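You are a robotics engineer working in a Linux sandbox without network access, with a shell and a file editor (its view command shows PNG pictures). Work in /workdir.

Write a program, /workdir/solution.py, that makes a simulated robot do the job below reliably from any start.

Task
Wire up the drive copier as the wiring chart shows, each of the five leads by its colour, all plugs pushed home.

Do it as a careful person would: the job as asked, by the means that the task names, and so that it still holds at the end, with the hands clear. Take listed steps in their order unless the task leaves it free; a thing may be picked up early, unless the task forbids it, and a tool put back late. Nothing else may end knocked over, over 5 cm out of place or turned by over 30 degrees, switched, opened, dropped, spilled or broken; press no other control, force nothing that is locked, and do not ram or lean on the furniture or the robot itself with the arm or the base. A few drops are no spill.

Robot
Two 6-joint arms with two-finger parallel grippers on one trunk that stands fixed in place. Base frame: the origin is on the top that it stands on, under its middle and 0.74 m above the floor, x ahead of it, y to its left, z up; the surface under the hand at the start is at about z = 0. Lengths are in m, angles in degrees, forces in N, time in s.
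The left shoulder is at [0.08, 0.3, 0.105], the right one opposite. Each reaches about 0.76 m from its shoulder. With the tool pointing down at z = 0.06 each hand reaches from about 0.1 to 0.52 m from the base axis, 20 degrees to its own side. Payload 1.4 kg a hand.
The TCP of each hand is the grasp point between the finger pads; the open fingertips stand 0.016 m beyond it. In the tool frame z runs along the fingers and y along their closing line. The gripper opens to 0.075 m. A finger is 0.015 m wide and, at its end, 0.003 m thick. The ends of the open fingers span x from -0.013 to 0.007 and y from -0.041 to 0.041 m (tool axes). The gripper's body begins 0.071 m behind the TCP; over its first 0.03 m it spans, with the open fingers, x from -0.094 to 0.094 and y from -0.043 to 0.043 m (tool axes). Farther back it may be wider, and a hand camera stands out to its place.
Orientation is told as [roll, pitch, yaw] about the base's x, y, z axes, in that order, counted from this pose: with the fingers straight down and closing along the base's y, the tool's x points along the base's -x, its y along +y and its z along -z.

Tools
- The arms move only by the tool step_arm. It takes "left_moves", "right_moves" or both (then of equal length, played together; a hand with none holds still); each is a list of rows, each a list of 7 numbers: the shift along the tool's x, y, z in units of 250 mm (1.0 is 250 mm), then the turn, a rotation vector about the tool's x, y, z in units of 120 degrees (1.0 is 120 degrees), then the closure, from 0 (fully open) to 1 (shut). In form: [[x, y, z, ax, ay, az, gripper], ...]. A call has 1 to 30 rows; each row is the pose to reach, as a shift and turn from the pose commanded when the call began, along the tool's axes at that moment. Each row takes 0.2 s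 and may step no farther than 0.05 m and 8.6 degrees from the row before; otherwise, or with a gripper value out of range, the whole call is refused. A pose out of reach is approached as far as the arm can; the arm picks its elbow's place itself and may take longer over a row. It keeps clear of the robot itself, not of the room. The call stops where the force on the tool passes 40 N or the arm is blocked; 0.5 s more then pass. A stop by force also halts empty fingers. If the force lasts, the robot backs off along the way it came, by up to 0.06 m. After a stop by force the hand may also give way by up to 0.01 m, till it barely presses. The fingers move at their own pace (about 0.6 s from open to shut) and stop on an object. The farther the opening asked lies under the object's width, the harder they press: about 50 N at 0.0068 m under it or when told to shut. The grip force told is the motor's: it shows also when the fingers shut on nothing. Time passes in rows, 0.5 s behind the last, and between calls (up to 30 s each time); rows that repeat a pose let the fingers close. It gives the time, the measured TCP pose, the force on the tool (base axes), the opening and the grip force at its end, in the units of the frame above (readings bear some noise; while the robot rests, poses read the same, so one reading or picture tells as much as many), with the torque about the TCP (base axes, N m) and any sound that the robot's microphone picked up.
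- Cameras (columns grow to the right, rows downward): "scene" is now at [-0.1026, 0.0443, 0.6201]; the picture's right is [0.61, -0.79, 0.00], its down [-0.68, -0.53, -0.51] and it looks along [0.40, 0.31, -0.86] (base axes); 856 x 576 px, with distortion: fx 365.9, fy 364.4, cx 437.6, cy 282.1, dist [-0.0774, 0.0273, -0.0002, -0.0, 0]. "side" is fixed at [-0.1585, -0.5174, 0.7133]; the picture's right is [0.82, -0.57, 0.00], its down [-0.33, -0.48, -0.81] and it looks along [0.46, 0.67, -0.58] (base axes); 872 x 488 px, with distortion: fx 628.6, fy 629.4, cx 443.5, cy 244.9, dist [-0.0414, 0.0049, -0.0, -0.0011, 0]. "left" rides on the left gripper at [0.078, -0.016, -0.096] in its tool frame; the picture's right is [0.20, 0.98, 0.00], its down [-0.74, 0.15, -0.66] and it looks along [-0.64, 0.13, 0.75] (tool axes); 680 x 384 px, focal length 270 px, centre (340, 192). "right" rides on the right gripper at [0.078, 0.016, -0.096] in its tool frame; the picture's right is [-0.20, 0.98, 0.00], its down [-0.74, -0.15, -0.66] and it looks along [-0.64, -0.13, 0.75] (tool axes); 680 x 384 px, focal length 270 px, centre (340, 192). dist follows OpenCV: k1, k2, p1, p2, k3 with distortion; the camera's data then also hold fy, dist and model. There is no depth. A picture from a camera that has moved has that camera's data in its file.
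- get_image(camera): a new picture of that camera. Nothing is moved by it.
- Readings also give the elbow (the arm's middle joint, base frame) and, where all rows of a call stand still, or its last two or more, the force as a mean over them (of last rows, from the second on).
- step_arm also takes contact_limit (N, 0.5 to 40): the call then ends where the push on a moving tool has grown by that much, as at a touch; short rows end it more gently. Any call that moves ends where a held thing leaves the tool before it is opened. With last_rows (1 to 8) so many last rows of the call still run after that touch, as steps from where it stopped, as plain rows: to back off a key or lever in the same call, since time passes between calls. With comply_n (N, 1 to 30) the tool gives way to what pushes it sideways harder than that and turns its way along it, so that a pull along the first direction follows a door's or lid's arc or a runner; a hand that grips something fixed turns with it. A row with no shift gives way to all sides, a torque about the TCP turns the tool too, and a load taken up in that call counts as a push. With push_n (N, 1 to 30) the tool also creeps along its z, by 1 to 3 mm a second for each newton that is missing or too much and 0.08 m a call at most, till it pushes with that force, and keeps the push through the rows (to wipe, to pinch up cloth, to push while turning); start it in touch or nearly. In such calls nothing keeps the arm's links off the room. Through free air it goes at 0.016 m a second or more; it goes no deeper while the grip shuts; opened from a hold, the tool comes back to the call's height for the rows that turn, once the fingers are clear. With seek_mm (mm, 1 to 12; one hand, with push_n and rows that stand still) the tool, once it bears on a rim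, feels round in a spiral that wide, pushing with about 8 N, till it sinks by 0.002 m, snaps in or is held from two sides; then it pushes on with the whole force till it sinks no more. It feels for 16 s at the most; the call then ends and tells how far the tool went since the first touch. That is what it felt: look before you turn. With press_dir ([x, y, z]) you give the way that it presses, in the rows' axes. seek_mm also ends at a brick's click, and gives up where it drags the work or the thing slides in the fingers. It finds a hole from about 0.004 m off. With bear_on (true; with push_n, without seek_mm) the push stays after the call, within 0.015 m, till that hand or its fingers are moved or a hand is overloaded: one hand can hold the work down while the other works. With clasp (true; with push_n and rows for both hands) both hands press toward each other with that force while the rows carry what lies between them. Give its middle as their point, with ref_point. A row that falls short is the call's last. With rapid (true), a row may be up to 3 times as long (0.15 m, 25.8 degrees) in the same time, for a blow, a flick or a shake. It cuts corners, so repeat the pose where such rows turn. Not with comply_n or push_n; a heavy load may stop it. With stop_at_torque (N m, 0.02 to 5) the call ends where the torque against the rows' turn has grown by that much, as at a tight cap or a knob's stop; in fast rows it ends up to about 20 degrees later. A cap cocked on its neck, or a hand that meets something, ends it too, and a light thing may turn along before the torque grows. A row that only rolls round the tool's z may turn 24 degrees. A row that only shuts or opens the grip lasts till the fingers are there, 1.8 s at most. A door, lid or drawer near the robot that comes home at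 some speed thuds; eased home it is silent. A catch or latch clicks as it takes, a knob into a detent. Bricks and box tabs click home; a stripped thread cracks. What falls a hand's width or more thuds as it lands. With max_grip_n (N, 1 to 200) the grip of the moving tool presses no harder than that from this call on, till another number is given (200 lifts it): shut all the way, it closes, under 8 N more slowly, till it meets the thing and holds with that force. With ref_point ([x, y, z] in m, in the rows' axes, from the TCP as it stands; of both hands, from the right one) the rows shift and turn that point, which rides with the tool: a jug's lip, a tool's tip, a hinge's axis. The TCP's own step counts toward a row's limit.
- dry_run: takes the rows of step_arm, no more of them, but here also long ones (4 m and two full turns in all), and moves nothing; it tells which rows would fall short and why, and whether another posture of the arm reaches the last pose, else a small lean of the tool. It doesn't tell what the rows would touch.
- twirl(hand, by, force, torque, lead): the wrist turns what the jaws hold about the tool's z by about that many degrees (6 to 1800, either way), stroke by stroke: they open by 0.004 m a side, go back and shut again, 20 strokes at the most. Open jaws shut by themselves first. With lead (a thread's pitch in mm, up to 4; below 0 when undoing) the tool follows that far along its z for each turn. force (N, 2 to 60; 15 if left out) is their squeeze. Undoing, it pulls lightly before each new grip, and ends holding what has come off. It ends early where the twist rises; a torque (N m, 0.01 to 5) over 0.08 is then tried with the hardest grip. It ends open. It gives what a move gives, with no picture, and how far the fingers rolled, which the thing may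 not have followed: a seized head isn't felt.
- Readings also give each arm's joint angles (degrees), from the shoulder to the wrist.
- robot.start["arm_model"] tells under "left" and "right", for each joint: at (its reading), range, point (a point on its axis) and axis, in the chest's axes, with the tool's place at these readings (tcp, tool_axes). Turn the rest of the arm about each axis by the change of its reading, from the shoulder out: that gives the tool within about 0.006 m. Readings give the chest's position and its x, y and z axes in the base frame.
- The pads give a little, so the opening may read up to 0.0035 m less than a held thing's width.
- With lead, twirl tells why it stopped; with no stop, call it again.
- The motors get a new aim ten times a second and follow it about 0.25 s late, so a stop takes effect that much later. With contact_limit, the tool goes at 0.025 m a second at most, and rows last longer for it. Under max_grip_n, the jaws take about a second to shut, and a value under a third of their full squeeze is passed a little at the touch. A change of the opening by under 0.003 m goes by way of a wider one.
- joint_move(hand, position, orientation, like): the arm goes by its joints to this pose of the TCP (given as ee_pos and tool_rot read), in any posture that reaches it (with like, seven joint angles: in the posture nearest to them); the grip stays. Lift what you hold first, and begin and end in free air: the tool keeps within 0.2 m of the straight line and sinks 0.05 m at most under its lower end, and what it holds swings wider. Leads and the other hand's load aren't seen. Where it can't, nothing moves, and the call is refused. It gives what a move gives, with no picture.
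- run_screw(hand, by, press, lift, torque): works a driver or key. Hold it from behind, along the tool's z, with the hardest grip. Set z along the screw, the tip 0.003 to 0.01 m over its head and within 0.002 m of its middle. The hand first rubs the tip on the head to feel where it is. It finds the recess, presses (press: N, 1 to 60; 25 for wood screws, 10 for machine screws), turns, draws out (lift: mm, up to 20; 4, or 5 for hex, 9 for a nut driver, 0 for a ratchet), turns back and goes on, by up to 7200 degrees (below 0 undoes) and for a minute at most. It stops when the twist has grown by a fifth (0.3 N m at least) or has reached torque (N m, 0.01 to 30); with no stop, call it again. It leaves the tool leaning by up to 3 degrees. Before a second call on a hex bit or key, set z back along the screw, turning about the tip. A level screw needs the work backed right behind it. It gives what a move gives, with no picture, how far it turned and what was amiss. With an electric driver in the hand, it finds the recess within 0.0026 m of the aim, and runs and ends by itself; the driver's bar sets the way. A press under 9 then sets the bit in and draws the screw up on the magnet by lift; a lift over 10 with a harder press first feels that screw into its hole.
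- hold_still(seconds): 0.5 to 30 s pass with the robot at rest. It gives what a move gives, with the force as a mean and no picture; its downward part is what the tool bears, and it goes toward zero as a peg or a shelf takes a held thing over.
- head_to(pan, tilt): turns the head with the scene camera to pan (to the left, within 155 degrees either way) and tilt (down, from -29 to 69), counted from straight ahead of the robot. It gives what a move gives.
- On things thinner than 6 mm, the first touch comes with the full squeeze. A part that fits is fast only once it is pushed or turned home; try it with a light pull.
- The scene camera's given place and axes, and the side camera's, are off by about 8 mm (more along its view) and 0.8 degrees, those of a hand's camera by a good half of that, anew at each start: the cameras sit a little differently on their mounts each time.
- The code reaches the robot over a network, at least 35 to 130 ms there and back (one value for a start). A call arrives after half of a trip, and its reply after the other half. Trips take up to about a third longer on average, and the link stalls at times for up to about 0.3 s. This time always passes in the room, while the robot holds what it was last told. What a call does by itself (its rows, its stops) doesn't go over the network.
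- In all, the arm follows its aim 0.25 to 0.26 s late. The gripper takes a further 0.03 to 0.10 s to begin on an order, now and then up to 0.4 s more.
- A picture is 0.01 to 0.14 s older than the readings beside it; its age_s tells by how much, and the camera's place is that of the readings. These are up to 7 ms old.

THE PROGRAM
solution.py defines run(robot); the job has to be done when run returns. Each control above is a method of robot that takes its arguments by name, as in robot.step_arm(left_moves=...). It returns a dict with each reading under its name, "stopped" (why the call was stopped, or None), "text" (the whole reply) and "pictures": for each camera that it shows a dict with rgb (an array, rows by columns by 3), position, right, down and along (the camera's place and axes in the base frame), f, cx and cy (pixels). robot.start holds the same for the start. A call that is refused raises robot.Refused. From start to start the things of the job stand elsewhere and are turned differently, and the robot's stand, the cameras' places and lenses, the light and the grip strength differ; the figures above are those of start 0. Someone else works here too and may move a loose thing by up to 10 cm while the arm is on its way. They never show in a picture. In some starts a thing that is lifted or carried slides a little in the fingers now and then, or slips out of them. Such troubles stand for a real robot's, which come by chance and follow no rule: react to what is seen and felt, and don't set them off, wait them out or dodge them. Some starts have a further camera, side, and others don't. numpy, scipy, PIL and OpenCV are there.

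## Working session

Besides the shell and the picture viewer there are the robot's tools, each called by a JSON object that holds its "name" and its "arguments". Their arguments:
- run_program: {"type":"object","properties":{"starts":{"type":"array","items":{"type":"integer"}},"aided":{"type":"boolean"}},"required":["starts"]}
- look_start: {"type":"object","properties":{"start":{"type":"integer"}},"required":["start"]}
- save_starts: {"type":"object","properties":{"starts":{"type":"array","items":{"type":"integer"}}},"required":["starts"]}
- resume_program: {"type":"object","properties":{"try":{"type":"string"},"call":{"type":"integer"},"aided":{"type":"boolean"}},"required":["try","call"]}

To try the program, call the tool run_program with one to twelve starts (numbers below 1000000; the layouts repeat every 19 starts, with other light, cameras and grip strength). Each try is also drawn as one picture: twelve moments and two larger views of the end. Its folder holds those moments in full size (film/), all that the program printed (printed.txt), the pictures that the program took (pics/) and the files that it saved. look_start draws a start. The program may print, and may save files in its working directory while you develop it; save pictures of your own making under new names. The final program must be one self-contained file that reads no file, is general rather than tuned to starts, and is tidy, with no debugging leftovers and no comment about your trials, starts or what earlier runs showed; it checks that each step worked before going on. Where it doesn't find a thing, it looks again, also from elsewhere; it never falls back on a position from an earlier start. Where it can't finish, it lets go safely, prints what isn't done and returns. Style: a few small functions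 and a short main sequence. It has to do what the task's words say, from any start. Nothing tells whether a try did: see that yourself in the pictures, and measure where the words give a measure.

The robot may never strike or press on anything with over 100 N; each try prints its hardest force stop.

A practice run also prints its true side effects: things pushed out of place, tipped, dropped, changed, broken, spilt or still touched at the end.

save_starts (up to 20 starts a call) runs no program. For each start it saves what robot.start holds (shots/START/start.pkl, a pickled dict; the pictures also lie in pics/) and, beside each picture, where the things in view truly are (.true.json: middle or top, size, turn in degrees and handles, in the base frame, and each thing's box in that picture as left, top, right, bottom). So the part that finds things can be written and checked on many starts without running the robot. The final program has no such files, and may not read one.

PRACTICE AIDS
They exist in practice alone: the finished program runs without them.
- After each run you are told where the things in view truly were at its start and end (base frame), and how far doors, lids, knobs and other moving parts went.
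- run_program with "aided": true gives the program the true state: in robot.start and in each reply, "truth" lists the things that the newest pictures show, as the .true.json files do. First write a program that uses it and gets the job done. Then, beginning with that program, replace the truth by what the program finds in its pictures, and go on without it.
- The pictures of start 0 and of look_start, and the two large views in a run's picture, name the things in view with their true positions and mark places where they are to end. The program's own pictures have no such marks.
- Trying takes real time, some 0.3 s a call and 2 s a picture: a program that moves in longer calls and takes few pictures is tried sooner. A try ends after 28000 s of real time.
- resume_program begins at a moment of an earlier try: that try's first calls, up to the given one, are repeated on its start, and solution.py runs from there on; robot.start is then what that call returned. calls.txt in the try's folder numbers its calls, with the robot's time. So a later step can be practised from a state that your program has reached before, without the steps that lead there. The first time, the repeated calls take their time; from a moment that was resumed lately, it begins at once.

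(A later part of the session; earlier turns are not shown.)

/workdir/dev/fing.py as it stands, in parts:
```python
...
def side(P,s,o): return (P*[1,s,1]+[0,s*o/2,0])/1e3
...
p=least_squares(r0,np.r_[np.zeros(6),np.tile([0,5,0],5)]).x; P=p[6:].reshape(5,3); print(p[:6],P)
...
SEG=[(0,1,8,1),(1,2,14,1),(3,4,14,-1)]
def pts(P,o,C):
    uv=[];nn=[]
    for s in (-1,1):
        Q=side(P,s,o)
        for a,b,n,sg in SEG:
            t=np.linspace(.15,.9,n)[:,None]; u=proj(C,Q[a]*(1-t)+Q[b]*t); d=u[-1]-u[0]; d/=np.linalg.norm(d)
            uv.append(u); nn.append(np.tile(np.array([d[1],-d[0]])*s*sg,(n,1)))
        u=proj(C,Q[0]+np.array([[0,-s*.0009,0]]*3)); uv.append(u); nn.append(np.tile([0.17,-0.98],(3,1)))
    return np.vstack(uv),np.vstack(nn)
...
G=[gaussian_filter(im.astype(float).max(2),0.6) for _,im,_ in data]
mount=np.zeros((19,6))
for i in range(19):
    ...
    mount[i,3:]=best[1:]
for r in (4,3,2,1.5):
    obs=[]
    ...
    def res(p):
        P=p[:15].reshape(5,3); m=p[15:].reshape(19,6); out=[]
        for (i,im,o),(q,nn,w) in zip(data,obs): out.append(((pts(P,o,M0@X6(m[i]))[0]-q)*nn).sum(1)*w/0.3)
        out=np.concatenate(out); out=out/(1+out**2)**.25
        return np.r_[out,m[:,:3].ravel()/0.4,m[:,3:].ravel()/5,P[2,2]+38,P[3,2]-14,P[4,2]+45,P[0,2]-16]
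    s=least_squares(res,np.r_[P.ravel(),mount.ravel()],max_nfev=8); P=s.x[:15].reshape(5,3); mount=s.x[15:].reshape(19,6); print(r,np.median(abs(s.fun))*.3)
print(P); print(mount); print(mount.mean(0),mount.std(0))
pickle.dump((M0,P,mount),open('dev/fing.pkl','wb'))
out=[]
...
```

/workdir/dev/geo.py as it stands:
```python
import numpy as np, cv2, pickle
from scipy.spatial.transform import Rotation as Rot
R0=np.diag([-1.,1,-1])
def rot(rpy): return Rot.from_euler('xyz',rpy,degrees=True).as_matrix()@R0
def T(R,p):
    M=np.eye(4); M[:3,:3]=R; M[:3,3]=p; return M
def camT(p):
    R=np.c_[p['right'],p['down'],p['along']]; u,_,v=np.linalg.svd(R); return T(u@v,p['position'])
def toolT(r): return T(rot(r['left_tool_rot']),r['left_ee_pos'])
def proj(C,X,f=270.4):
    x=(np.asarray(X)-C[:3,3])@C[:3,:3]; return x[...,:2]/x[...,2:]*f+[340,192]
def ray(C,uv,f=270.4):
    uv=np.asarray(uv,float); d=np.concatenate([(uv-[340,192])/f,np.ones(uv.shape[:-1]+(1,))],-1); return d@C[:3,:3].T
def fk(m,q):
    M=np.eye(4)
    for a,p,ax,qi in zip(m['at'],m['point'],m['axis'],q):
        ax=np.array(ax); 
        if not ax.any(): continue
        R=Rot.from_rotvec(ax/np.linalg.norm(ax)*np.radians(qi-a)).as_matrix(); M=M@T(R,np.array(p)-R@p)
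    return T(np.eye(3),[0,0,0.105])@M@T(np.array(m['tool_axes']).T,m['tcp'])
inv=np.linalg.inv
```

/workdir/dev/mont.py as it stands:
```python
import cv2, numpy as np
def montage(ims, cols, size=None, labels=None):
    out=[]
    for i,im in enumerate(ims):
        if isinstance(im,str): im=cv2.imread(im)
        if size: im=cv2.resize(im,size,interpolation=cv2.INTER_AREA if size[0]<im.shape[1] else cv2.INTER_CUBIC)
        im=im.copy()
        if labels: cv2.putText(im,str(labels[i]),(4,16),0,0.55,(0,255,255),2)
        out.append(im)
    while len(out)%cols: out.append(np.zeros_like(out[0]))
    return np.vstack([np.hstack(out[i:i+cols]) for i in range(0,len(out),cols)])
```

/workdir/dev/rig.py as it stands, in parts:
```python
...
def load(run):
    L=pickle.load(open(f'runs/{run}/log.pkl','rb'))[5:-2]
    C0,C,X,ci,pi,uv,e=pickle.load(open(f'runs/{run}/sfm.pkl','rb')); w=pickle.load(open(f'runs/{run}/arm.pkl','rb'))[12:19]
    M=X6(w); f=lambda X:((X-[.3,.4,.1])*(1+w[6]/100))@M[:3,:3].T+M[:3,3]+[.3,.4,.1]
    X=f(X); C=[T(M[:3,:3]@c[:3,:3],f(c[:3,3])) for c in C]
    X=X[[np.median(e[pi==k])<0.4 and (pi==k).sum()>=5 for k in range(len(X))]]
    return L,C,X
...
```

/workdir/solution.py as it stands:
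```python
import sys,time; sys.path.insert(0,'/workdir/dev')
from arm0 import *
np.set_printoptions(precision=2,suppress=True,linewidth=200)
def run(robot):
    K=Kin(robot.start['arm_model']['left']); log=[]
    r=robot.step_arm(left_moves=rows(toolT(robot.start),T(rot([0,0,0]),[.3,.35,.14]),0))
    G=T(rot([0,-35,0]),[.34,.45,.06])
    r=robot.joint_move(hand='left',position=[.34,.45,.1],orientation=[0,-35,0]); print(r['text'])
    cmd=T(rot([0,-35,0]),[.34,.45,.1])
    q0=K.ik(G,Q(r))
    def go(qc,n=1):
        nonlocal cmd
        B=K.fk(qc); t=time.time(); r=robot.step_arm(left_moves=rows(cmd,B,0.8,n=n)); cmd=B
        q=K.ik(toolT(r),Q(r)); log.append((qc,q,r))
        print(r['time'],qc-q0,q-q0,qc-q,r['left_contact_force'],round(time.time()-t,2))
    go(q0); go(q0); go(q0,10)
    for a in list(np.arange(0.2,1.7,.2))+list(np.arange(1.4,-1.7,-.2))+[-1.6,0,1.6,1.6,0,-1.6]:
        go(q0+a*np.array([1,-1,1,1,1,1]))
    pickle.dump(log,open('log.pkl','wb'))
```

View /workdir/view/a.png

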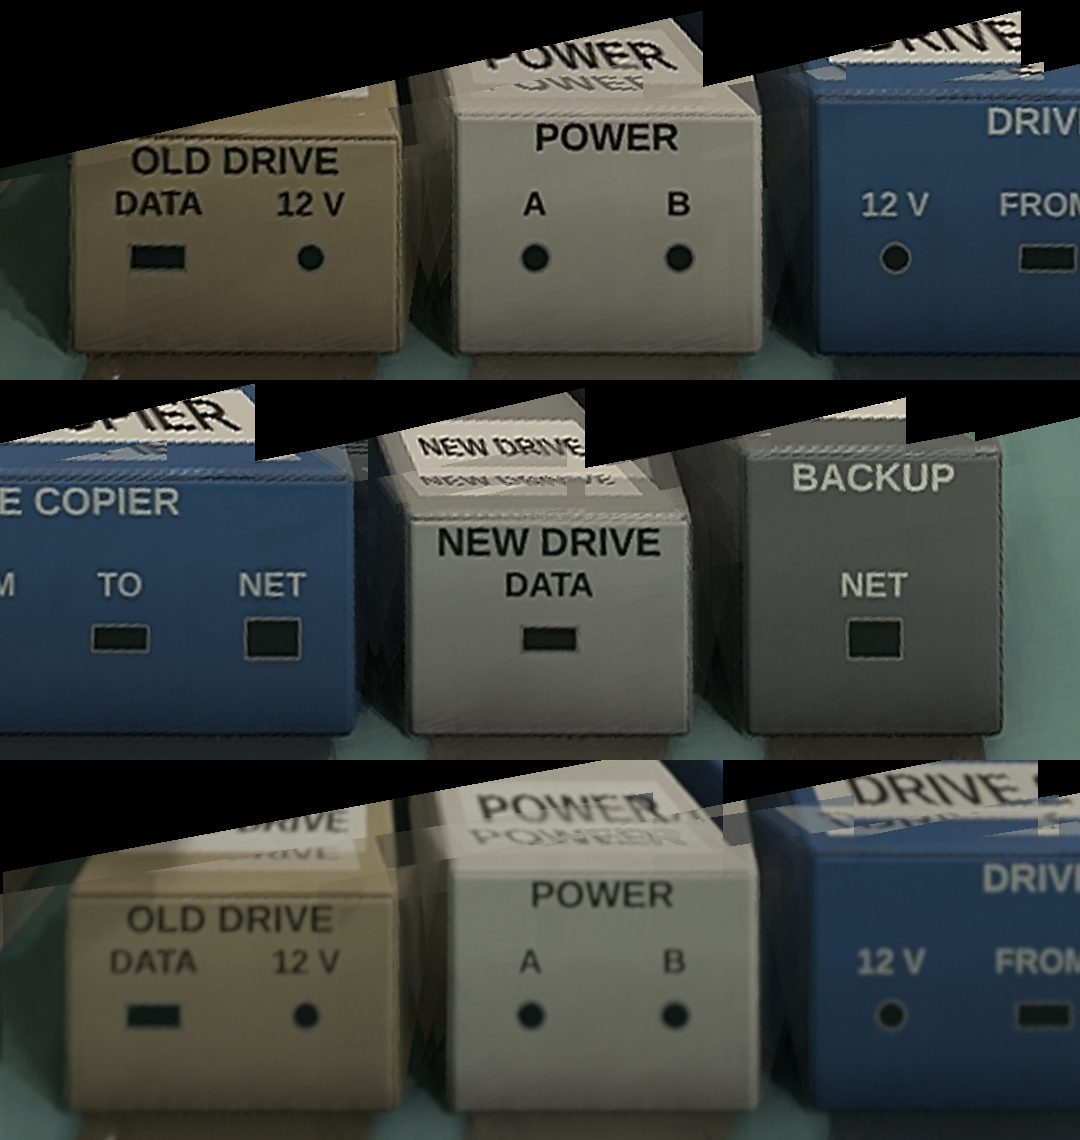

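```bash
cd /workdir; python3 - <<'E'
import re
s=open('dev/fing.py').read()
# separate fingers
s=s.replace("def pts(P,o,C):","P=np.array([P,P]); P=np.array([[[7,2.6,15.4],[7,7.6,-11],[7,18.4,-38],[-5.8,0,14],[-40,1,-30]]]*2,float)\ndef pts(P,o,C):").replace("Q=side(P,s,o)","Q=side(P[(s+1)//2],s,o)")
s=s.replace("P=p[:15].reshape(5,3); m=p[15:]","P=p[:30].reshape(2,5,3); m=p[30:]").replace("P=s.x[:15].reshape(5,3); mount=s.x[15:]","P=s.x[:30].reshape(2,5,3); mount=s.x[30:]")
s=s.replace("P[2,2]+38,P[3,2]-14,P[4,2]+45,P[0,2]-16]","P[:,2,2]+38,P[:,3,2]-14,P[:,4,2]+30,(P[:,0,2]-15.7)*5,P[:,1,2]+11,(P[:,0,0]-6.8)*5,P[:,3,1],(P[0]-P[1]).ravel()*.3]")
a=s.index("mount=np.zeros((19,6))"); b=s.index("for r in (4,3,2,1.5)")
s=s[:a]+"mount=pickle.load(open('dev/fing.pkl','rb'))[2]\n"+s[b:]
s=s.replace("(4,3,2,1.5)","(5,4,3,2,1.5)").replace("open('dev/fing.pkl','wb')","open('dev/fing2.pkl','wb')").replace("print(P); print(mount);","print(P.round(2).tolist()); print(mount[[0,5,8]]);")
open('dev/fing2.py','w').write(s)
E
python3 dev/fing2.py | tail -12; python3 -c "
import pickle,numpy as np
from scipy.spatial.transform import Rotation as R
M=pickle.load(open('dev/fing2.pkl','rb'))[0]; print(R.from_matrix(M[:3,:3]).as_rotvec(degrees=True),M[:3,3])"
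```

```text
[0.075, 0.056, 0.0378, 0.0191, 0.0001, 0.0001] [0.1, 0.2, 0.0, 0.1, 40.2, 39.9]
[0.0751, 0.0559, 0.0381, 0.0191, 0.0, 0.0] [0.1, 0.1, 0.0, 0.1, 40.9, 40.7]
5 0.19258284652527027
4 0.19111829779971257
3 0.19546028396746137
2 0.1776025262239241
1.5 0.1821529426378702
[[[6.75, 2.78, 15.72], [6.62, 7.79, -11.29], [7.47, 18.34, -38.0], [-5.92, -0.44, 13.98], [-44.31, 1.9, -30.09]], [[6.85, 2.6, 15.67], [7.0, 7.22, -10.83], [7.09, 18.6, -37.88], [-5.86, -0.71, 13.92], [-45.67, 1.89, -29.99]]]
[[-0.09  0.07 -0.18  8.32 -1.51 -6.9 ]
 [-0.11 -0.51  0.04  2.2  -1.16 -7.55]
 [-0.1   0.2  -0.08 -2.86  1.35  6.34]]
[ 0.01  0.   -0.03  0.55 -0.36  0.37] [0.33 0.32 0.21 2.75 2.42 5.17]
[-34.35841526 -27.97137953  74.69811398] [ 0.07816733 -0.01626222 -0.09652264]
```

```bash
cd /workdir; mkdir -p src; cat > src/a_base.py <<'E'
"""Wire up the drive copier with the left arm, guided by its hand camera."""
from dataclasses import dataclass
from itertools import combinations, product

import cv2
import numpy as np
from numpy.linalg import inv, norm
from scipy import ndimage, sparse
from scipy.optimize import least_squares
from scipy.spatial.transform import Rotation

MM = 0.001

# The sockets from left to right: the lead that the chart gives each, and its distance from the first.
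CHART = ["blue", "black", "black", "red", "red", "blue", "green", "yellow", "green", "yellow"]
SOCKET_SPACING = np.array([0, 38, 94, 130, 184, 222, 260, 298, 367, 448]) * MM
SOCKET_HEIGHT = 25 * MM

# Length, width and height of a plug's body and of its metal nose.
DATA = np.array([[24, 17, 10], [12, 12, 4.5]]) * MM
POWER = np.array([[24, 12, 12], [10, 5.5, 5.5]]) * MM
NETWORK = np.array([[24, 15, 13], [14, 11.7, 8]]) * MM
SHAPE = {"blue": DATA, "green": DATA, "black": POWER, "red": POWER, "yellow": NETWORK}


class Trouble(Exception):
    """A step did not work."""


# ---------------------------------------------------------------- geometry

def frame(rotation, position=(0, 0, 0)):
    matrix = np.eye(4)
    matrix[:3, :3], matrix[:3, 3] = rotation, position
    return matrix


def pose(position=(0, 0, 0), yaw=0, pitch=0, roll=0):
    return frame(Rotation.from_euler("xyz", [roll, pitch, yaw], degrees=True).as_matrix(), position)


def motion(vector):
    """The transform for a shift (mm) and a rotation vector (degrees)."""
    return frame(cv2.Rodrigues(np.radians(vector[3:6]))[0], np.asarray(vector[:3]) * MM)


def difference(first, second):
    """The motion vector that leads from the first pose to the second."""
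    step = inv(first) @ second
    return np.r_[step[:3, 3] / MM, Rotation.from_matrix(step[:3, :3]).as_rotvec(degrees=True)]


def apply(transform, points):
    return np.asarray(points) @ transform[:3, :3].T + transform[:3, 3]


def heading(transform):
    return np.degrees(np.arctan2(transform[1, 0], transform[0, 0]))


def tame(residuals):
    """Let large residuals count for little in a least-squares fit."""
    return np.sign(residuals) * np.sqrt(np.log1p(residuals ** 2))


# The hand's frame lies at the fingertips' lowest edge, with x along a held plug and z up. The tool
# leans back in it, so that the fingers' sloping fronts stay clear of the boxes.
LEAN = 35
TOOL_DOWN = frame(np.diag([-1, 1, -1]))
TOOL_TO_HAND = pose([6.8 * MM, 0, 15.8 * MM]) @ inv(pose(pitch=-LEAN) @ TOOL_DOWN)
FULL_OPENING = 0.0752
FINGER_EDGES = np.array([[[6.8, 2.7, 15.7], [6.8, 7.5, -11]], [[6.8, 7.5, -11], [7.2, 18.5, -38]],
                         [[-45, 1.9, -30], [-5.9, -0.6, 14]], [[6.8, 1.5, 15.7], [6.8, 2.1, 15.7]]]) * MM


@dataclass
class View:
    """A picture of the hand camera, and where the arm was."""
    rgb: np.ndarray
    focal: float
    centre: np.ndarray
    joints: np.ndarray
    opening: float
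    hand: np.ndarray
    mount: np.ndarray

    @property
    def camera(self):
        return self.hand @ self.mount

    def project(self, points, camera=None):
        local = apply(inv(self.camera if camera is None else camera), points)
        return local[..., :2] / np.maximum(local[..., 2:], MM) * self.focal + self.centre

    def rays(self, pixels):
        """Unit directions, in the camera's axes."""
        rays = np.c_[(pixels - self.centre) / self.focal, np.ones(len(pixels))]
        return rays / norm(rays, axis=1, keepdims=True)

    def on_level(self, pixels, height):
        camera = self.camera
        rays = self.rays(pixels) @ camera[:3, :3].T
        return camera[:3, 3] + rays * (height - camera[2, 3]) / np.minimum(rays[:, 2:], -0.01)

    def unhidden(self, margin=5):
        """The mask of the pixels that the gripper does not cover."""
        mask = np.ones(self.rgb.shape[:2], np.uint8)
        camera = TOOL_TO_HAND @ self.mount
        root = np.array([[20, 0, -68], [20, 27, -68], [-85, 2, -68]]) * MM
        tip = np.r_[FINGER_EDGES[0], FINGER_EDGES[2], [[7.5 * MM, 0, 15.7 * MM]]]
        for side, part in product((-1, 1), (tip, np.r_[FINGER_EDGES[1], tip[2:], root])):
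            outline = self.project((part + [0, self.opening / 2, 0]) * [1, side, 1], camera)
            cv2.fillConvexPoly(mask, cv2.convexHull(np.int32(outline.round())), 0)
        mask[int(self.project([[0.02, 0, -0.066]], camera)[0, 1]):] = 0
        return cv2.erode(mask, np.ones((margin, margin), np.uint8))

    def sample(self, points):
        """The colours seen at a grid of points, and where they are in sight."""
        pixels = np.float32(self.project(points))
        return (cv2.remap(self.rgb, pixels, None, cv2.INTER_CUBIC, borderMode=cv2.BORDER_REPLICATE),
                cv2.remap(self.unhidden(), pixels, None, cv2.INTER_NEAREST) > 0)


E
cat > src/b_arm.py <<'E'
# ---------------------------------------------------------------- the arm

FRICTION_LAG = np.array([0.33, 0.38, 0.38, 0.45, 0.4, 0.42])  # how far each joint trails its command
BASE_PLAY = 0.14


class Arm:
    """The left arm, with the corrections that turn its readings into true poses."""

    def __init__(self, robot):
        self.robot = robot
        model, chest = robot.start["arm_model"]["left"], np.array(robot.start["chest position"])
        self.rest, points, axes, self.limits = (np.delete(model[key], 2, 0) for key in ("at", "point", "axis", "range"))
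        self.points, self.axes = points + chest, axes / norm(axes, axis=1, keepdims=True)
        self.rest_tool = frame(Rotation.from_matrix(np.transpose(model["tool_axes"])).as_matrix(), model["tcp"] + chest)
        self.offsets, self.base, self.play, self.joints = np.zeros(6), np.eye(4), np.zeros(6), self.rest
        self.read(robot.start)
        self.command, self.opening = self.tool, FULL_OPENING
        picture = robot.start["pictures"]["left"]
        axes = Rotation.from_matrix(np.c_[picture["right"], picture["down"], picture["along"]]).as_matrix()
        self.mount = inv(self.tool @ TOOL_TO_HAND) @ frame(axes, picture["position"])

    def read(self, reply):
        self.reply = reply
        self.tool = pose(reply["left_ee_pos"], *reply["left_tool_rot"][::-1]) @ TOOL_DOWN
        rounded = np.delete(reply["left_joint angles"], 2)
        joints = self.invert(self.tool, rounded)
        joints = rounded if joints is None else (joints + rounded) / 2
        self.play[0] = np.clip(self.play[0] + self.joints[0] - joints[0], -BASE_PLAY, BASE_PLAY)
        self.joints = joints

    def links(self, joints):
        """How each link has moved from its rest."""
        moved = [np.eye(4)]
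        for axis, point, angle in zip(self.axes, self.points, np.radians(joints - self.rest)):
            turn = cv2.Rodrigues(axis * angle)[0]
            moved.append(moved[-1] @ frame(turn, point - turn @ point))
        return np.array(moved[1:])

    def invert(self, tool, joints):
        """The joint angles at which the tool reads as this pose, or None."""
        for _ in range(40):
            links = self.links(joints)
            now = links[-1] @ self.rest_tool
            error = np.r_[tool[:3, 3] - now[:3, 3], cv2.Rodrigues(tool[:3, :3] @ now[:3, :3].T)[0].ravel()]
            if abs(error).max() < 2e-5:
                return joints
            axes = np.einsum("nij,nj->ni", links[:, :3, :3], self.axes)
            points = np.einsum("nij,nj->ni", links[:, :3, :3], self.points) + links[:, :3, 3]
            step = np.degrees(np.linalg.lstsq(np.c_[np.cross(axes, now[:3, 3] - points), axes].T, error, rcond=None)[0])
            joints = joints + step / max(1, abs(step).max() / 15)
        return None

    def hand_at(self, joints):
        return self.base @ self.links(joints + self.offsets)[-1] @ self.rest_tool @ TOOL_TO_HAND

    @property
    def hand(self):
        return self.hand_at(self.joints + self.play)

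    def solve(self, hand):
        """The joint angles that bring the hand to this pose, or None."""
        tool = inv(self.base) @ hand @ inv(TOOL_TO_HAND)
        x, y, _ = tool[:3, 3] - self.points[0]
        bearing = np.degrees(np.arctan2(y, x))
        twist = (heading(hand) - bearing + 180) % 360 - 180
        joints = self.invert(tool, np.array([-bearing, 10, 105, 55, 90, twist]))
        if joints is None:
            return None
        joints = joints - self.offsets
        return joints if np.all((joints > self.limits[:, 0] + 1.5) & (joints < self.limits[:, 1] - 1.5)) else None

    def send(self, commands, **options):
        """Command the tool through these poses."""
        closure = float(np.clip(1 - self.opening / FULL_OPENING, 0, 1))
        for first in range(0, len(commands), 30):
            batch = commands[first:first + 30]
            rows = [[*(difference(self.command, tool) / np.repeat([250, 120], 3)).tolist(), closure] for tool in batch]
            self.read(self.robot.step_arm(left_moves=rows, **options))
            self.command = self.tool if self.reply["stopped"] else batch[-1]
            if self.reply["stopped"]:
                raise Trouble(self.reply["stopped"])

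    def move(self, *goals, stride=25):
        """Take the hand through these poses, stride mm a row, with the friction's lag made good at the end."""
        route = [self.joints] + [self.solve(goal) for goal in goals]
        if any(joints is None for joints in route):
            raise Trouble("out of reach")
        way = route[-1] - route[-2] - self.play
        route[-1] = route[-1] + (FRICTION_LAG + np.eye(6)[0] * BASE_PLAY) * np.clip(way / 0.12, -1, 1)
        commands = [self.command]
        for joints in route[1:]:
            start = commands[-1]
            step = difference(start, self.links(joints)[-1] @ self.rest_tool)
            count = int(max(norm(step[:3]) / stride, norm(step[3:]) / 8)) + 1
            commands += [start @ motion(step * row / count) for row in range(1, count + 1)]
        self.send(commands[1:])

    def settle(self, goal, tolerance, tries=5):
        """Move the hand until it reads within the tolerance (mm, along its axes) of the goal."""
        for _ in range(tries):
            error = abs(difference(goal, self.hand))
            if np.all(error[:3] < tolerance) and error[3:].max() < 1.5:
                break
            self.move(goal, stride=8)

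    def grip(self, opening, force=200):
        self.opening = opening
        self.send([self.command] * 2, max_grip_n=force)
        return self.reply["left_opening"]

    def look(self):
        picture = self.robot.get_image(camera="left")["pictures"]["left"]
        view = View(np.ascontiguousarray(picture["rgb"]), picture["f"], np.array([picture["cx"], picture["cy"]]) - 0.5,
                    self.joints + self.play, self.reply["left_opening"], self.hand, self.mount)
        D.view(view)  #D
        return view


E
cat > src/c_calib.py <<'E'
# ---------------------------------------------------------------- calibration

def edge_points(view, edges, camera, count):
    """Pixels along 3D edges, and the edges' normals in the picture."""
    share = np.linspace(0.15, 0.85, count)[:, None]
    pixels = view.project(edges[:, :1] * (1 - share) + edges[:, 1:] * share, camera)
    along = pixels[:, -1] - pixels[:, 0]
    normals = along[:, ::-1] * [1, -1] / np.maximum(norm(along, axis=1, keepdims=True), 1e-9)
    return pixels.reshape(-1, 2), normals.repeat(count, 0)


def values_at(image, pixels):
    return ndimage.map_coordinates(image, [pixels[..., 1], pixels[..., 0]], order=1, mode="nearest")


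def steepest_rise(image, pixels, normals, reach):
    """Where the image rises most along each normal, and by how much."""
    steps = np.arange(-reach - 1, reach + 1.1, 0.25)
    profile = values_at(image, pixels[:, None] + normals[:, None] * steps[:, None])
    rise = ndimage.gaussian_filter1d(profile[:, 8:] - profile[:, :-8], 1.5, mode="nearest")
    return pixels + normals * steps[4 + rise.argmax(1), None], rise.max(1)


def fit_mount(views):
    """How the camera sits on the hand, from the outline of the dark fingers."""
    view = views[0]
    image = ndimage.gaussian_filter(np.mean([each.rgb.max(2) for each in views], 0), 0.6)
    finger = FINGER_EDGES + [0, view.opening / 2, 0]
    edges = apply(inv(TOOL_TO_HAND), np.r_[finger, finger[:, ::-1] * [1, -1, 1]])

    def outline(change):
        return edge_points(view, edges, view.mount @ motion(change), 10)

    def contrast(change):
        pixels, normals = outline(change)
        return np.minimum(values_at(image, pixels + 3 * normals) - values_at(image, pixels - 3 * normals), 20).sum()

    shifts = product(np.arange(-13.5, 14, 1.5), range(-12, 13, 2), range(-21, 22, 3), [0], [0], [0])
    change = np.array(max(shifts, key=contrast), float)
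    for reach in (4, 2, 1.5):
        pixels, normals = outline(change)
        found, _ = steepest_rise(image, pixels, normals, reach)
        change = least_squares(lambda x: np.r_[tame(((outline(x)[0] - found) * normals).sum(1) / 0.4),
                                               x[:3] / 5, x[3:] / 0.25], change).x
    D.log("mount", change)  #D
    return view.mount @ motion(change)


def track_features(views):
    """Match features between the pictures. Gives each sighting's picture, feature and ray."""
    sift = cv2.SIFT_create(contrastThreshold=0.012, enable_precise_upscale=True)
    found = [sift.detectAndCompute(cv2.cvtColor(view.rgb, cv2.COLOR_RGB2GRAY), view.unhidden(15)) for view in views]
    rays = np.vstack([view.rays(np.reshape([key.pt for key in keys], (-1, 2))) for view, (keys, _) in zip(views, found)])
    picture = np.repeat(range(len(views)), [len(keys) for keys, _ in found])
    graph = sparse.lil_matrix((len(rays), len(rays)))
    for one, other in combinations(np.flatnonzero(np.bincount(picture) > 20), 2):
        matches = cv2.BFMatcher().knnMatch(found[one][1], found[other][1], k=2)
        pairs = [(best.queryIdx, best.trainIdx) for best, rival in matches if best.distance < 0.65 * rival.distance]
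        if len(pairs) >= 15:
            here, there = (np.array(pairs) + np.searchsorted(picture, [one, other])).T
            flat = rays[:, :2] / rays[:, 2:]
            agree = cv2.findEssentialMat(flat[here], flat[there], np.eye(3), cv2.RANSAC, 0.999, 0.002)[1]
            if agree is not None and agree.sum() >= 12:
                graph[here[agree[:, 0] > 0], there[agree[:, 0] > 0]] = 1
    feature = sparse.csgraph.connected_components(graph, directed=False)[1]
    keep = np.bincount(feature)[feature] >= 3
    return picture[keep], feature[keep], rays[keep]


def triangulate(cameras, picture, feature, rays):
    """Each sighting's feature in space, and the ray's miss as an angle."""
    origins = cameras[picture, :3, 3]
    rays = np.einsum("nij,nj->ni", cameras[picture, :3, :3], rays)
    across = np.eye(3) - rays[:, :, None] * rays[:, None, :]
    group = np.unique(feature, return_inverse=True)[1]
    total = sparse.csr_matrix((np.ones(len(group)), (group, np.arange(len(group)))))
    points = np.linalg.solve((total @ across.reshape(-1, 9)).reshape(-1, 3, 3) + 1e-9 * np.eye(3),
                             (total @ np.einsum("nij,nj->ni", across, origins))[..., None])[group, :, 0]
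    return points, (points - origins) / norm(points - origins, axis=1, keepdims=True) - rays


def calibrate(arm, views):
    """Fit the joints' offsets so that the pictures agree. Corrects the views, and gives the features' places."""
    sightings = track_features(views)
    if len(sightings[0]) < 100:
        raise Trouble("too little is in sight")

    def hands(x):
        return np.array([arm.hand_at(view.joints + x[:6] + slack) for view, slack in zip(views, x[12:].reshape(-1, 6))])

    def misses(x):
        points, miss = triangulate(hands(x) @ arm.mount @ motion(x[6:12]), *sightings)
        return points, miss * views[0].focal

    spread = np.r_[0.001, 0.7, 0.7, 3, 1.5, 2, [0.4] * 3, [0.3] * 3, np.tile([0.08, 0.06, 0.06, 0.2, 0.15, 0.1], len(views))]
    known = np.r_[arm.offsets, np.zeros(len(spread) - 6)]
    x = np.zeros(len(spread))
    for blur in (8, 1.5, 0.4):
        x = least_squares(lambda x: np.r_[tame(misses(x)[1].ravel() / blur) * blur / 0.4, (x + known) / spread],
                          x, x_scale=spread, max_nfev=6).x
        wrong = np.isin(sightings[1], sightings[1][norm(misses(x)[1], axis=1) > 3 * blur])
        sightings = [each[~wrong] for each in sightings]
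    arm.mount = arm.mount @ motion(x[6:12])
    for view, hand in zip(views, hands(x)):
        view.hand, view.mount = hand, arm.mount
    arm.offsets = arm.offsets + x[:6]
    D.log("offsets", arm.offsets, "mount", x[6:12], "slack", x[12:].reshape(-1, 6).std(0), np.bincount(sightings[0]))  #D
    return np.unique(triangulate(np.array([view.camera for view in views]), *sightings)[0], axis=0)


# ---------------------------------------------------------------- the boxes

CELL = 0.5 * MM  # the pixel size of flattened pictures


def front_plane(points):
    """The upright plane through the most features, as a frame with x into it, away from the robot."""
    flat = points[points[:, 2] < 0.1, :2]
    best = np.zeros(len(flat), bool)
    for angle in np.radians(np.arange(-60, 60, 0.25)):
        depth = flat @ [np.cos(angle), np.sin(angle)]
        near = abs(depth[:, None] - depth) < 1.5 * MM
        best = max([best, *near], key=np.count_nonzero)
    if best.sum() < 15:
        raise Trouble("the boxes are not in sight")
    slope, x = np.polyfit(flat[best, 1], flat[best, 0], 1)
    y = np.median(flat[best, 1])
    D.log("plane", best.sum(), x + slope * y, y, slope)  #D
    return pose([x + slope * y, y, 0], -np.degrees(np.arctan(slope)))


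def flatten(views, grid):
    """A head-on grey picture of a grid of points, each part from the nearest views."""
    total, weights = 0, 1e-9
    for view in views:
        colours, seen = view.sample(grid)
        weight = np.minimum(ndimage.distance_transform_edt(seen), 30) / norm(grid - view.camera[:3, 3], axis=2) ** 10
        total, weights = total + colours.mean(2) * weight, weights + weight
    return np.float32(total / weights)


def summit(scores):
    """The row and column of the highest score, to a fraction of a cell."""
    row, column = np.unravel_index(scores[1:-1, 1:-1].argmax(), np.subtract(scores.shape, 2)) + np.ones(2, int)
    lines = scores[row - 1:row + 2, column], scores[row, column - 1:column + 2]
    return np.add([row, column], [np.clip((c - a) / max(4 * b - 2 * a - 2 * c, 1e-6), -1, 1) for a, b, c in lines])


def hole_scores(image, colour):
    """How much each place looks like the dark hole for this colour's plug."""
    z, y = np.mgrid[-14:15, -19:20] * CELL
    _, width, height = SHAPE[colour][1] + MM
    hole = np.hypot(y, z) <= width / 2 if SHAPE[colour] is POWER else (abs(y) <= width / 2) & (abs(z) <= height / 2)
    template = ndimage.gaussian_filter(1 - np.float32(hole), 1)
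    return np.pad(cv2.matchTemplate(image, template, cv2.TM_CCOEFF_NORMED), ((14, 14), (19, 19)))


class Panel:
    """The fronts of the boxes: their picture, and a frame for each socket with x pointing into it."""

    def __init__(self, views, points):
        plane = front_plane(points)
        z, y = np.meshgrid(np.arange(0.085, -0.015, -CELL), np.arange(0.45, -0.45, -CELL), indexing="ij")
        self.grid = apply(plane, np.dstack([0 * y, y, z]))
        self.image = flatten(views, self.grid)
        scores = [hole_scores(self.image, colour) for colour in CHART]
        gaps = np.int32((SOCKET_SPACING / CELL).round())
        pattern = sum(np.roll(ndimage.maximum_filter(each, 7), -gap, 1) for each, gap in zip(scores, gaps))
        pattern = ndimage.gaussian_filter(pattern, 2)[8:-8, 8:-8 - gaps[-1]]
        top, left = np.unravel_index(pattern.argmax(), pattern.shape)
        windows = [each[top:top + 17, left + gap:left + gap + 17] for each, gap in zip(scores, gaps)]
        self.likeness = np.array([window.max() for window in windows])
        cells = np.array([summit(window) + [top, left + gap] for window, gap in zip(windows, gaps)])
        places = np.transpose([ndimage.map_coordinates(self.grid[..., axis], cells.T, order=1) for axis in range(3)])
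        self.sockets = np.array([frame(plane[:3, :3], place) for place in places])
        D.log("holes", self.likeness, (places.T / MM).round(1))  #D
        if np.median(self.likeness) < 0.6:
            raise Trouble("the sockets are not in sight")
        self.marks = [np.int32(cell + np.array(offset) / CELL) for cell in cells
                      for offset in ((0, 0), (-13.5 * MM, -3 * MM), (-13.5 * MM, 3 * MM))]

    def locate(self, view):
        """Correct a view's pose by the holes and labels in it. Tells how many of them agreed."""
        colours, seen = view.sample(self.grid)
        image = np.float32(colours.mean(2))
        points, sighted = [], []
        for row, column in self.marks:
            patch = np.s_[row - 11:row + 12, column - 16:column + 17]
            point = self.grid[row, column]
            if seen[patch].all() and norm(point - view.hand[:3, 3]) < 0.17 and row > 21:
                scores = cv2.matchTemplate(image[row - 21:row + 22, column - 26:column + 27], self.image[patch], cv2.TM_CCOEFF_NORMED)
                if scores.max() > 0.75:
                    down, right = (summit(scores) - 10) * CELL
                    points.append(point)
                    sighted.append(point - self.sockets[0, :3, :3] @ [0, right, down])
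        if len(points) < 3:
            return 0
        pixels = view.project(sighted)

        def misses(x):
            return view.project(points, view.hand @ motion(x) @ view.mount) - pixels

        x = np.zeros(6)
        for blur in (2, 0.3):
            x = least_squares(lambda x: np.r_[tame(misses(x).ravel() / blur) * blur / 0.3, x[:3] / 1.2, x[3:] / 0.3], x).x
        agreed = np.sum(norm(misses(x), axis=1) < 0.8)
        D.log("  locate", len(points), agreed, x, np.median(abs(misses(x))))  #D
        view.hand = view.hand @ motion(x)
        return agreed


E
cat > src/z_main.py <<'E'
# ---------------------------------------------------------------- the job

TRAVEL_HEIGHT = 0.1
LOOKOUTS = [((0.22, 0.5), 70), ((0.27, 0.52), 15), ((0.28, 0.44), -10), ((0.28, 0.36), 10), ((0.28, 0.28), -10),
            ((0.27, 0.2), 10), ((0.24, 0.22), -35), ((0.24, 0.22), -80)]


def look_from(arm, goal):
    arm.move(goal)
    return arm.look()


def survey(arm):
    """Calibrate the arm and find the sockets: first from afar, then along the boxes."""
    views = [look_from(arm, pose([*place, TRAVEL_HEIGHT + 0.01], yaw, 25)) for place, yaw in LOOKOUTS]
    arm.mount = fit_mount(views)
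    for view in views:
        view.mount = arm.mount
    first = Panel(views, calibrate(arm, views)).sockets[0]
    for along in np.linspace(SOCKET_SPACING[-1], 0.02, 7):
        views.append(look_from(arm, first @ pose([-0.03, -along, 0.05])))
    panel = Panel(views, calibrate(arm, views))
    level = pose([0, 0, SOCKET_HEIGHT - np.median(panel.sockets[:, 2, 3])])
    arm.base, panel.sockets, panel.grid = level @ arm.base, level @ panel.sockets, apply(level, panel.grid)
    for view in views:
        view.hand = level @ view.hand
    return panel, views


def run(robot):
    arm = Arm(robot)
    panel, views = survey(arm)
    D.state(arm=arm, panel=panel, views=views)  #D
E
cat > dev/dbg.py <<'E'
"""development-only logging"""
import pickle, numpy as np, os, time, sys
np.set_printoptions(precision=2,suppress=True,linewidth=220)
robot=None; nview=0; calls=0; now=0; out=None; truth=None
def log(*a):
    a=[round(float(x),4) if isinstance(x,(float,np.floating)) else x for x in a]
    if out: print(f'[{now:.0f}s c{calls} v{nview-1}]',*a,file=out,flush=True)
    elif not os.environ.get('QUIET'): print(*a)
def view(v):
    global nview
    v.n=nview
    if out: os.makedirs('v',exist_ok=True); pickle.dump(dict(v.__dict__,truth=truth),open(f'v/{nview}.pkl','wb'))
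    nview+=1
def pack(o):
    if isinstance(o,list): return [pack(x) for x in o]
    if isinstance(o,dict): return {k:pack(x) for k,x in o.items()}
    if hasattr(o,'__dict__'): return ('OBJ',type(o).__name__,pack({k:v for k,v in o.__dict__.items() if k!='robot'}))
    return o
def unpack(o,g):
    if isinstance(o,list): return [unpack(x,g) for x in o]
    if isinstance(o,dict): return {k:unpack(x,g) for k,x in o.items()}
    if isinstance(o,tuple) and len(o)==3 and isinstance(o[0],str) and o[0]=='OBJ':
        x=object.__new__(g[o[1]]); x.__dict__.update(unpack(o[2],g)); return x
    return o
def state(**k):
    if out: pickle.dump(pack(k),open(f'state{calls}.pkl','wb')); log('STATE',calls)
def load(path,g): return unpack(pickle.load(open(path,'rb')),g)
def shot(name,cam='scene'):
    import cv2
    cv2.imwrite(f'{name}.png',robot.get_image(camera=cam)['pictures'][cam]['rgb'][...,::-1])
def true(colour):
    return [t for t in truth or [] if t['name'].startswith(colour) and 'plug' in t['name']]
def tr(colour): return ' '.join('(%.0f,%.0f,%.0f|%d,%d,h%.0f)'%(*(np.array(t['centre'])*1e3),t['yaw'],t['tilt'],np.diff(t['foot_top_z'])[0]*1e3) for t in true(colour))
class Proxy:
    def __init__(s,r):
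        global robot,out,truth
        s.r=r; s.start=r.start; s.Refused=r.Refused; robot=s; out=open('log.txt','w'); s.f=open('replies.txt','w'); truth=r.start.get('truth')
    def __getattr__(s,n):
        def call(**k):
            global calls,now,truth
            try: r=getattr(s.r,n)(**k)
            except s.Refused as e: log('REFUSED',n,e); raise
            calls+=1; now=r.get('time',now); truth=r.get('truth',truth)
            if n!='get_image':
                extra=[l for l in r['text'].split('\n') if not l.startswith(('time','left_','right_','chest','head pan','left joints allow','right joints allow'))]
                print(calls,now,n,{a:(b if 'moves' not in a else len(b)) for a,b in k.items()},*[r.get('left_'+x) for x in ('ee_pos','tool_rot','contact_force','opening','grip_force','joint angles')],extra,file=s.f,flush=True)
                if extra and n!='dry_run': log('!!',extra)
            return r
        return call
E
cat > dev/build.py <<'E'
import glob,sys,re
src=''.join(open(f).read() for f in sorted(glob.glob('/workdir/src/[a-z]_*.py')))
head="import sys; sys.path.insert(0,'/workdir/dev'); import dbg as D\n"
open('/workdir/dev/sol.py','w').write(head+src)
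mode=sys.argv[1] if len(sys.argv)>1 else 'dev'
if mode=='release':
    out=''.join(l for l in src.splitlines(True) if not l.rstrip().endswith('#D'))
else:
    out=head+src+(open(mode).read() if mode!='dev' else '')+"\n_run=run\ndef run(robot):\n    _run(D.Proxy(robot))\n"
open('/workdir/solution.py','w').write(out)
E
python3 dev/build.py; python3 -c "import solution"
```

```text
(no output)
```

{"name": "run_program", "arguments": {"starts": [6], "aided": true}}

```text
start 6: the program crashed; ended at 15 s after 16 calls; force stops 0; side effects: none; picture: runs/005_start6/film.png
truly, at the start (base frame, m): yellow network lead middle [0.339, 0.332, 0.003]; yellow network plug middle [0.349, 0.529, 0.007], turned -3.0 degrees; yellow network plug middle [0.329, 0.134, 0.007], turned 177.0 degrees; red power lead middle [0.305, 0.455, 0.003]; red power plug middle [0.329, 0.651, 0.006], turned -7.0 degrees; red power plug middle [0.279, 0.26, 0.006], turned 173.0 degrees; green data lead middle [0.254, 0.357, 0.003]; green data plug middle [0.258, 0.554, 0.005], turned -1.0 degrees; green data plug middle [0.25, 0.16, 0.005], turned 179.0 degrees; black power lead middle [0.227, 0.429, 0.003]; black power plug middle [0.233, 0.626, 0.006], turned -2.0 degrees; black power plug middle [0.222, 0.232, 0.006], turned 178.0 degrees; blue data lead middle [0.162, 0.33, 0.003]; blue data plug middle [0.132, 0.525, 0.005], turned 9.0 degrees; blue data plug middle [0.191, 0.135, 0.005], turned -171.0 degrees; knurled board screw middle [0.336, -0.272, 0.02], turned -90.0 degrees
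truly, at the end (base frame, m): yellow network lead middle [0.339, 0.332, 0.003]; yellow network plug middle [0.349, 0.529, 0.007], turned -3.0 degrees; yellow network plug middle [0.329, 0.134, 0.007], turned 177.0 degrees; red power lead middle [0.305, 0.455, 0.003]; red power plug middle [0.329, 0.651, 0.006], turned -7.0 degrees; red power plug middle [0.279, 0.26, 0.006], turned 173.0 degrees; green data lead middle [0.254, 0.357, 0.003]; green data plug middle [0.258, 0.554, 0.005], turned -1.0 degrees; green data plug middle [0.25, 0.16, 0.005], turned 179.0 degrees; black power lead middle [0.227, 0.429, 0.003]; black power plug middle [0.233, 0.626, 0.006], turned -2.0 degrees; black power plug middle [0.222, 0.232, 0.006], turned 178.0 degrees; blue data lead middle [0.162, 0.33, 0.003]; blue data plug middle [0.191, 0.135, 0.005], turned -171.0 degrees; knurled board screw middle [0.336, -0.272, 0.02], turned -90.0 degrees; new board middle [0.366, -0.22, 0.021], turned -90.0 degrees
Traceback (most recent call last):
  File "solution.py", line 491, in run
    _run(D.Proxy(robot))
    ~~~~^^^^^^^^^^^^^^^^
  File "solution.py", line 486, in run
    panel, views = survey(arm)
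                   ~~~~~~^^^^^
  File "solution.py", line 473, in survey
    first = Panel(views, calibrate(arm, views)).sockets[0]
                         ~~~~~~~~~^^^^^^^^^^^^
  File "solution.py", line 329, in calibrate
    raise Trouble("too little is in sight")
<run_path>.Trouble: too little is in sight
```

```bash
cd /workdir; cat runs/005_start6/log.txt
```

```text
[15s c16 v7] mount [-0.49 -2.25  4.19 -0.06 -0.11 -0.08]
```

```bash
cd /workdir; cat > dev/t.py <<'E'
import sys,pickle,glob,os,time; sys.path.insert(0,'/workdir/dev')
from sol import *
import sol
from mont import montage
def rd(run):
    return run if os.path.isdir(run) else sorted(glob.glob(f'/workdir/runs/{run}'))[-1]
def V(run,n):
    v=object.__new__(View); v.__dict__.update(pickle.load(open(f'{rd(run)}/v/{n}.pkl','rb'))); return v
def VS(run): return [V(run,n) for n in range(len(glob.glob(f'{rd(run)}/v/*.pkl')))]
def ST(run,k=0): return D.load(sorted(glob.glob(f'{rd(run)}/state*.pkl'),key=lambda s:int(s.split('state')[-1][:-4]))[k],vars(sol))
def up(rgb): return np.ascontiguousarray(rgb[::-1,::-1,::-1])
def show(ims,cols=3,size=None,labels=None,name='a'): cv2.imwrite(f'/workdir/view/{name}.png',montage(ims,cols,size,labels))
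class FakeRobot:
    def __init__(s,n): s.start=pickle.load(open(f'/workdir/shots/{n}/start.pkl','rb'))
E
python3 -c "
import sys; sys.path.insert(0,'dev')
from t import *
vs=VS('005_start6')
show([up(v.rgb//(2-v.unhidden()[...,None])) for v in vs],3,(595,336))
sift = cv2.SIFT_create(contrastThreshold=0.012, enable_precise_upscale=True)
f=[sift.detectAndCompute(cv2.cvtColor(view.rgb, cv2.COLOR_RGB2GRAY), view.unhidden(15)) for view in vs]
print([len(a[0]) for a in f])
print(np.array([[sum(a.distance<.75*b.distance for a,b in cv2.BFMatcher().knnMatch(i[1],j[1],k=2)) for i in f] for j in f]))
"
```

```text
[290, 474, 478, 491, 601, 599, 451, 524]
[[290  42  29  30  24  20  18  36]
 [ 36 474  42  34  13  24  19  27]
 [ 30  58 478  59  37  33  27  26]
 [ 11  28  48 491  46  36  39  40]
 [ 19  47  40  38 601  53  52  64]
 [ 12  22  12  25  53 599  20  25]
 [ 14  21  28  44  55  22 451  42]
 [  8  22  27  51  49  37  40 524]]
```

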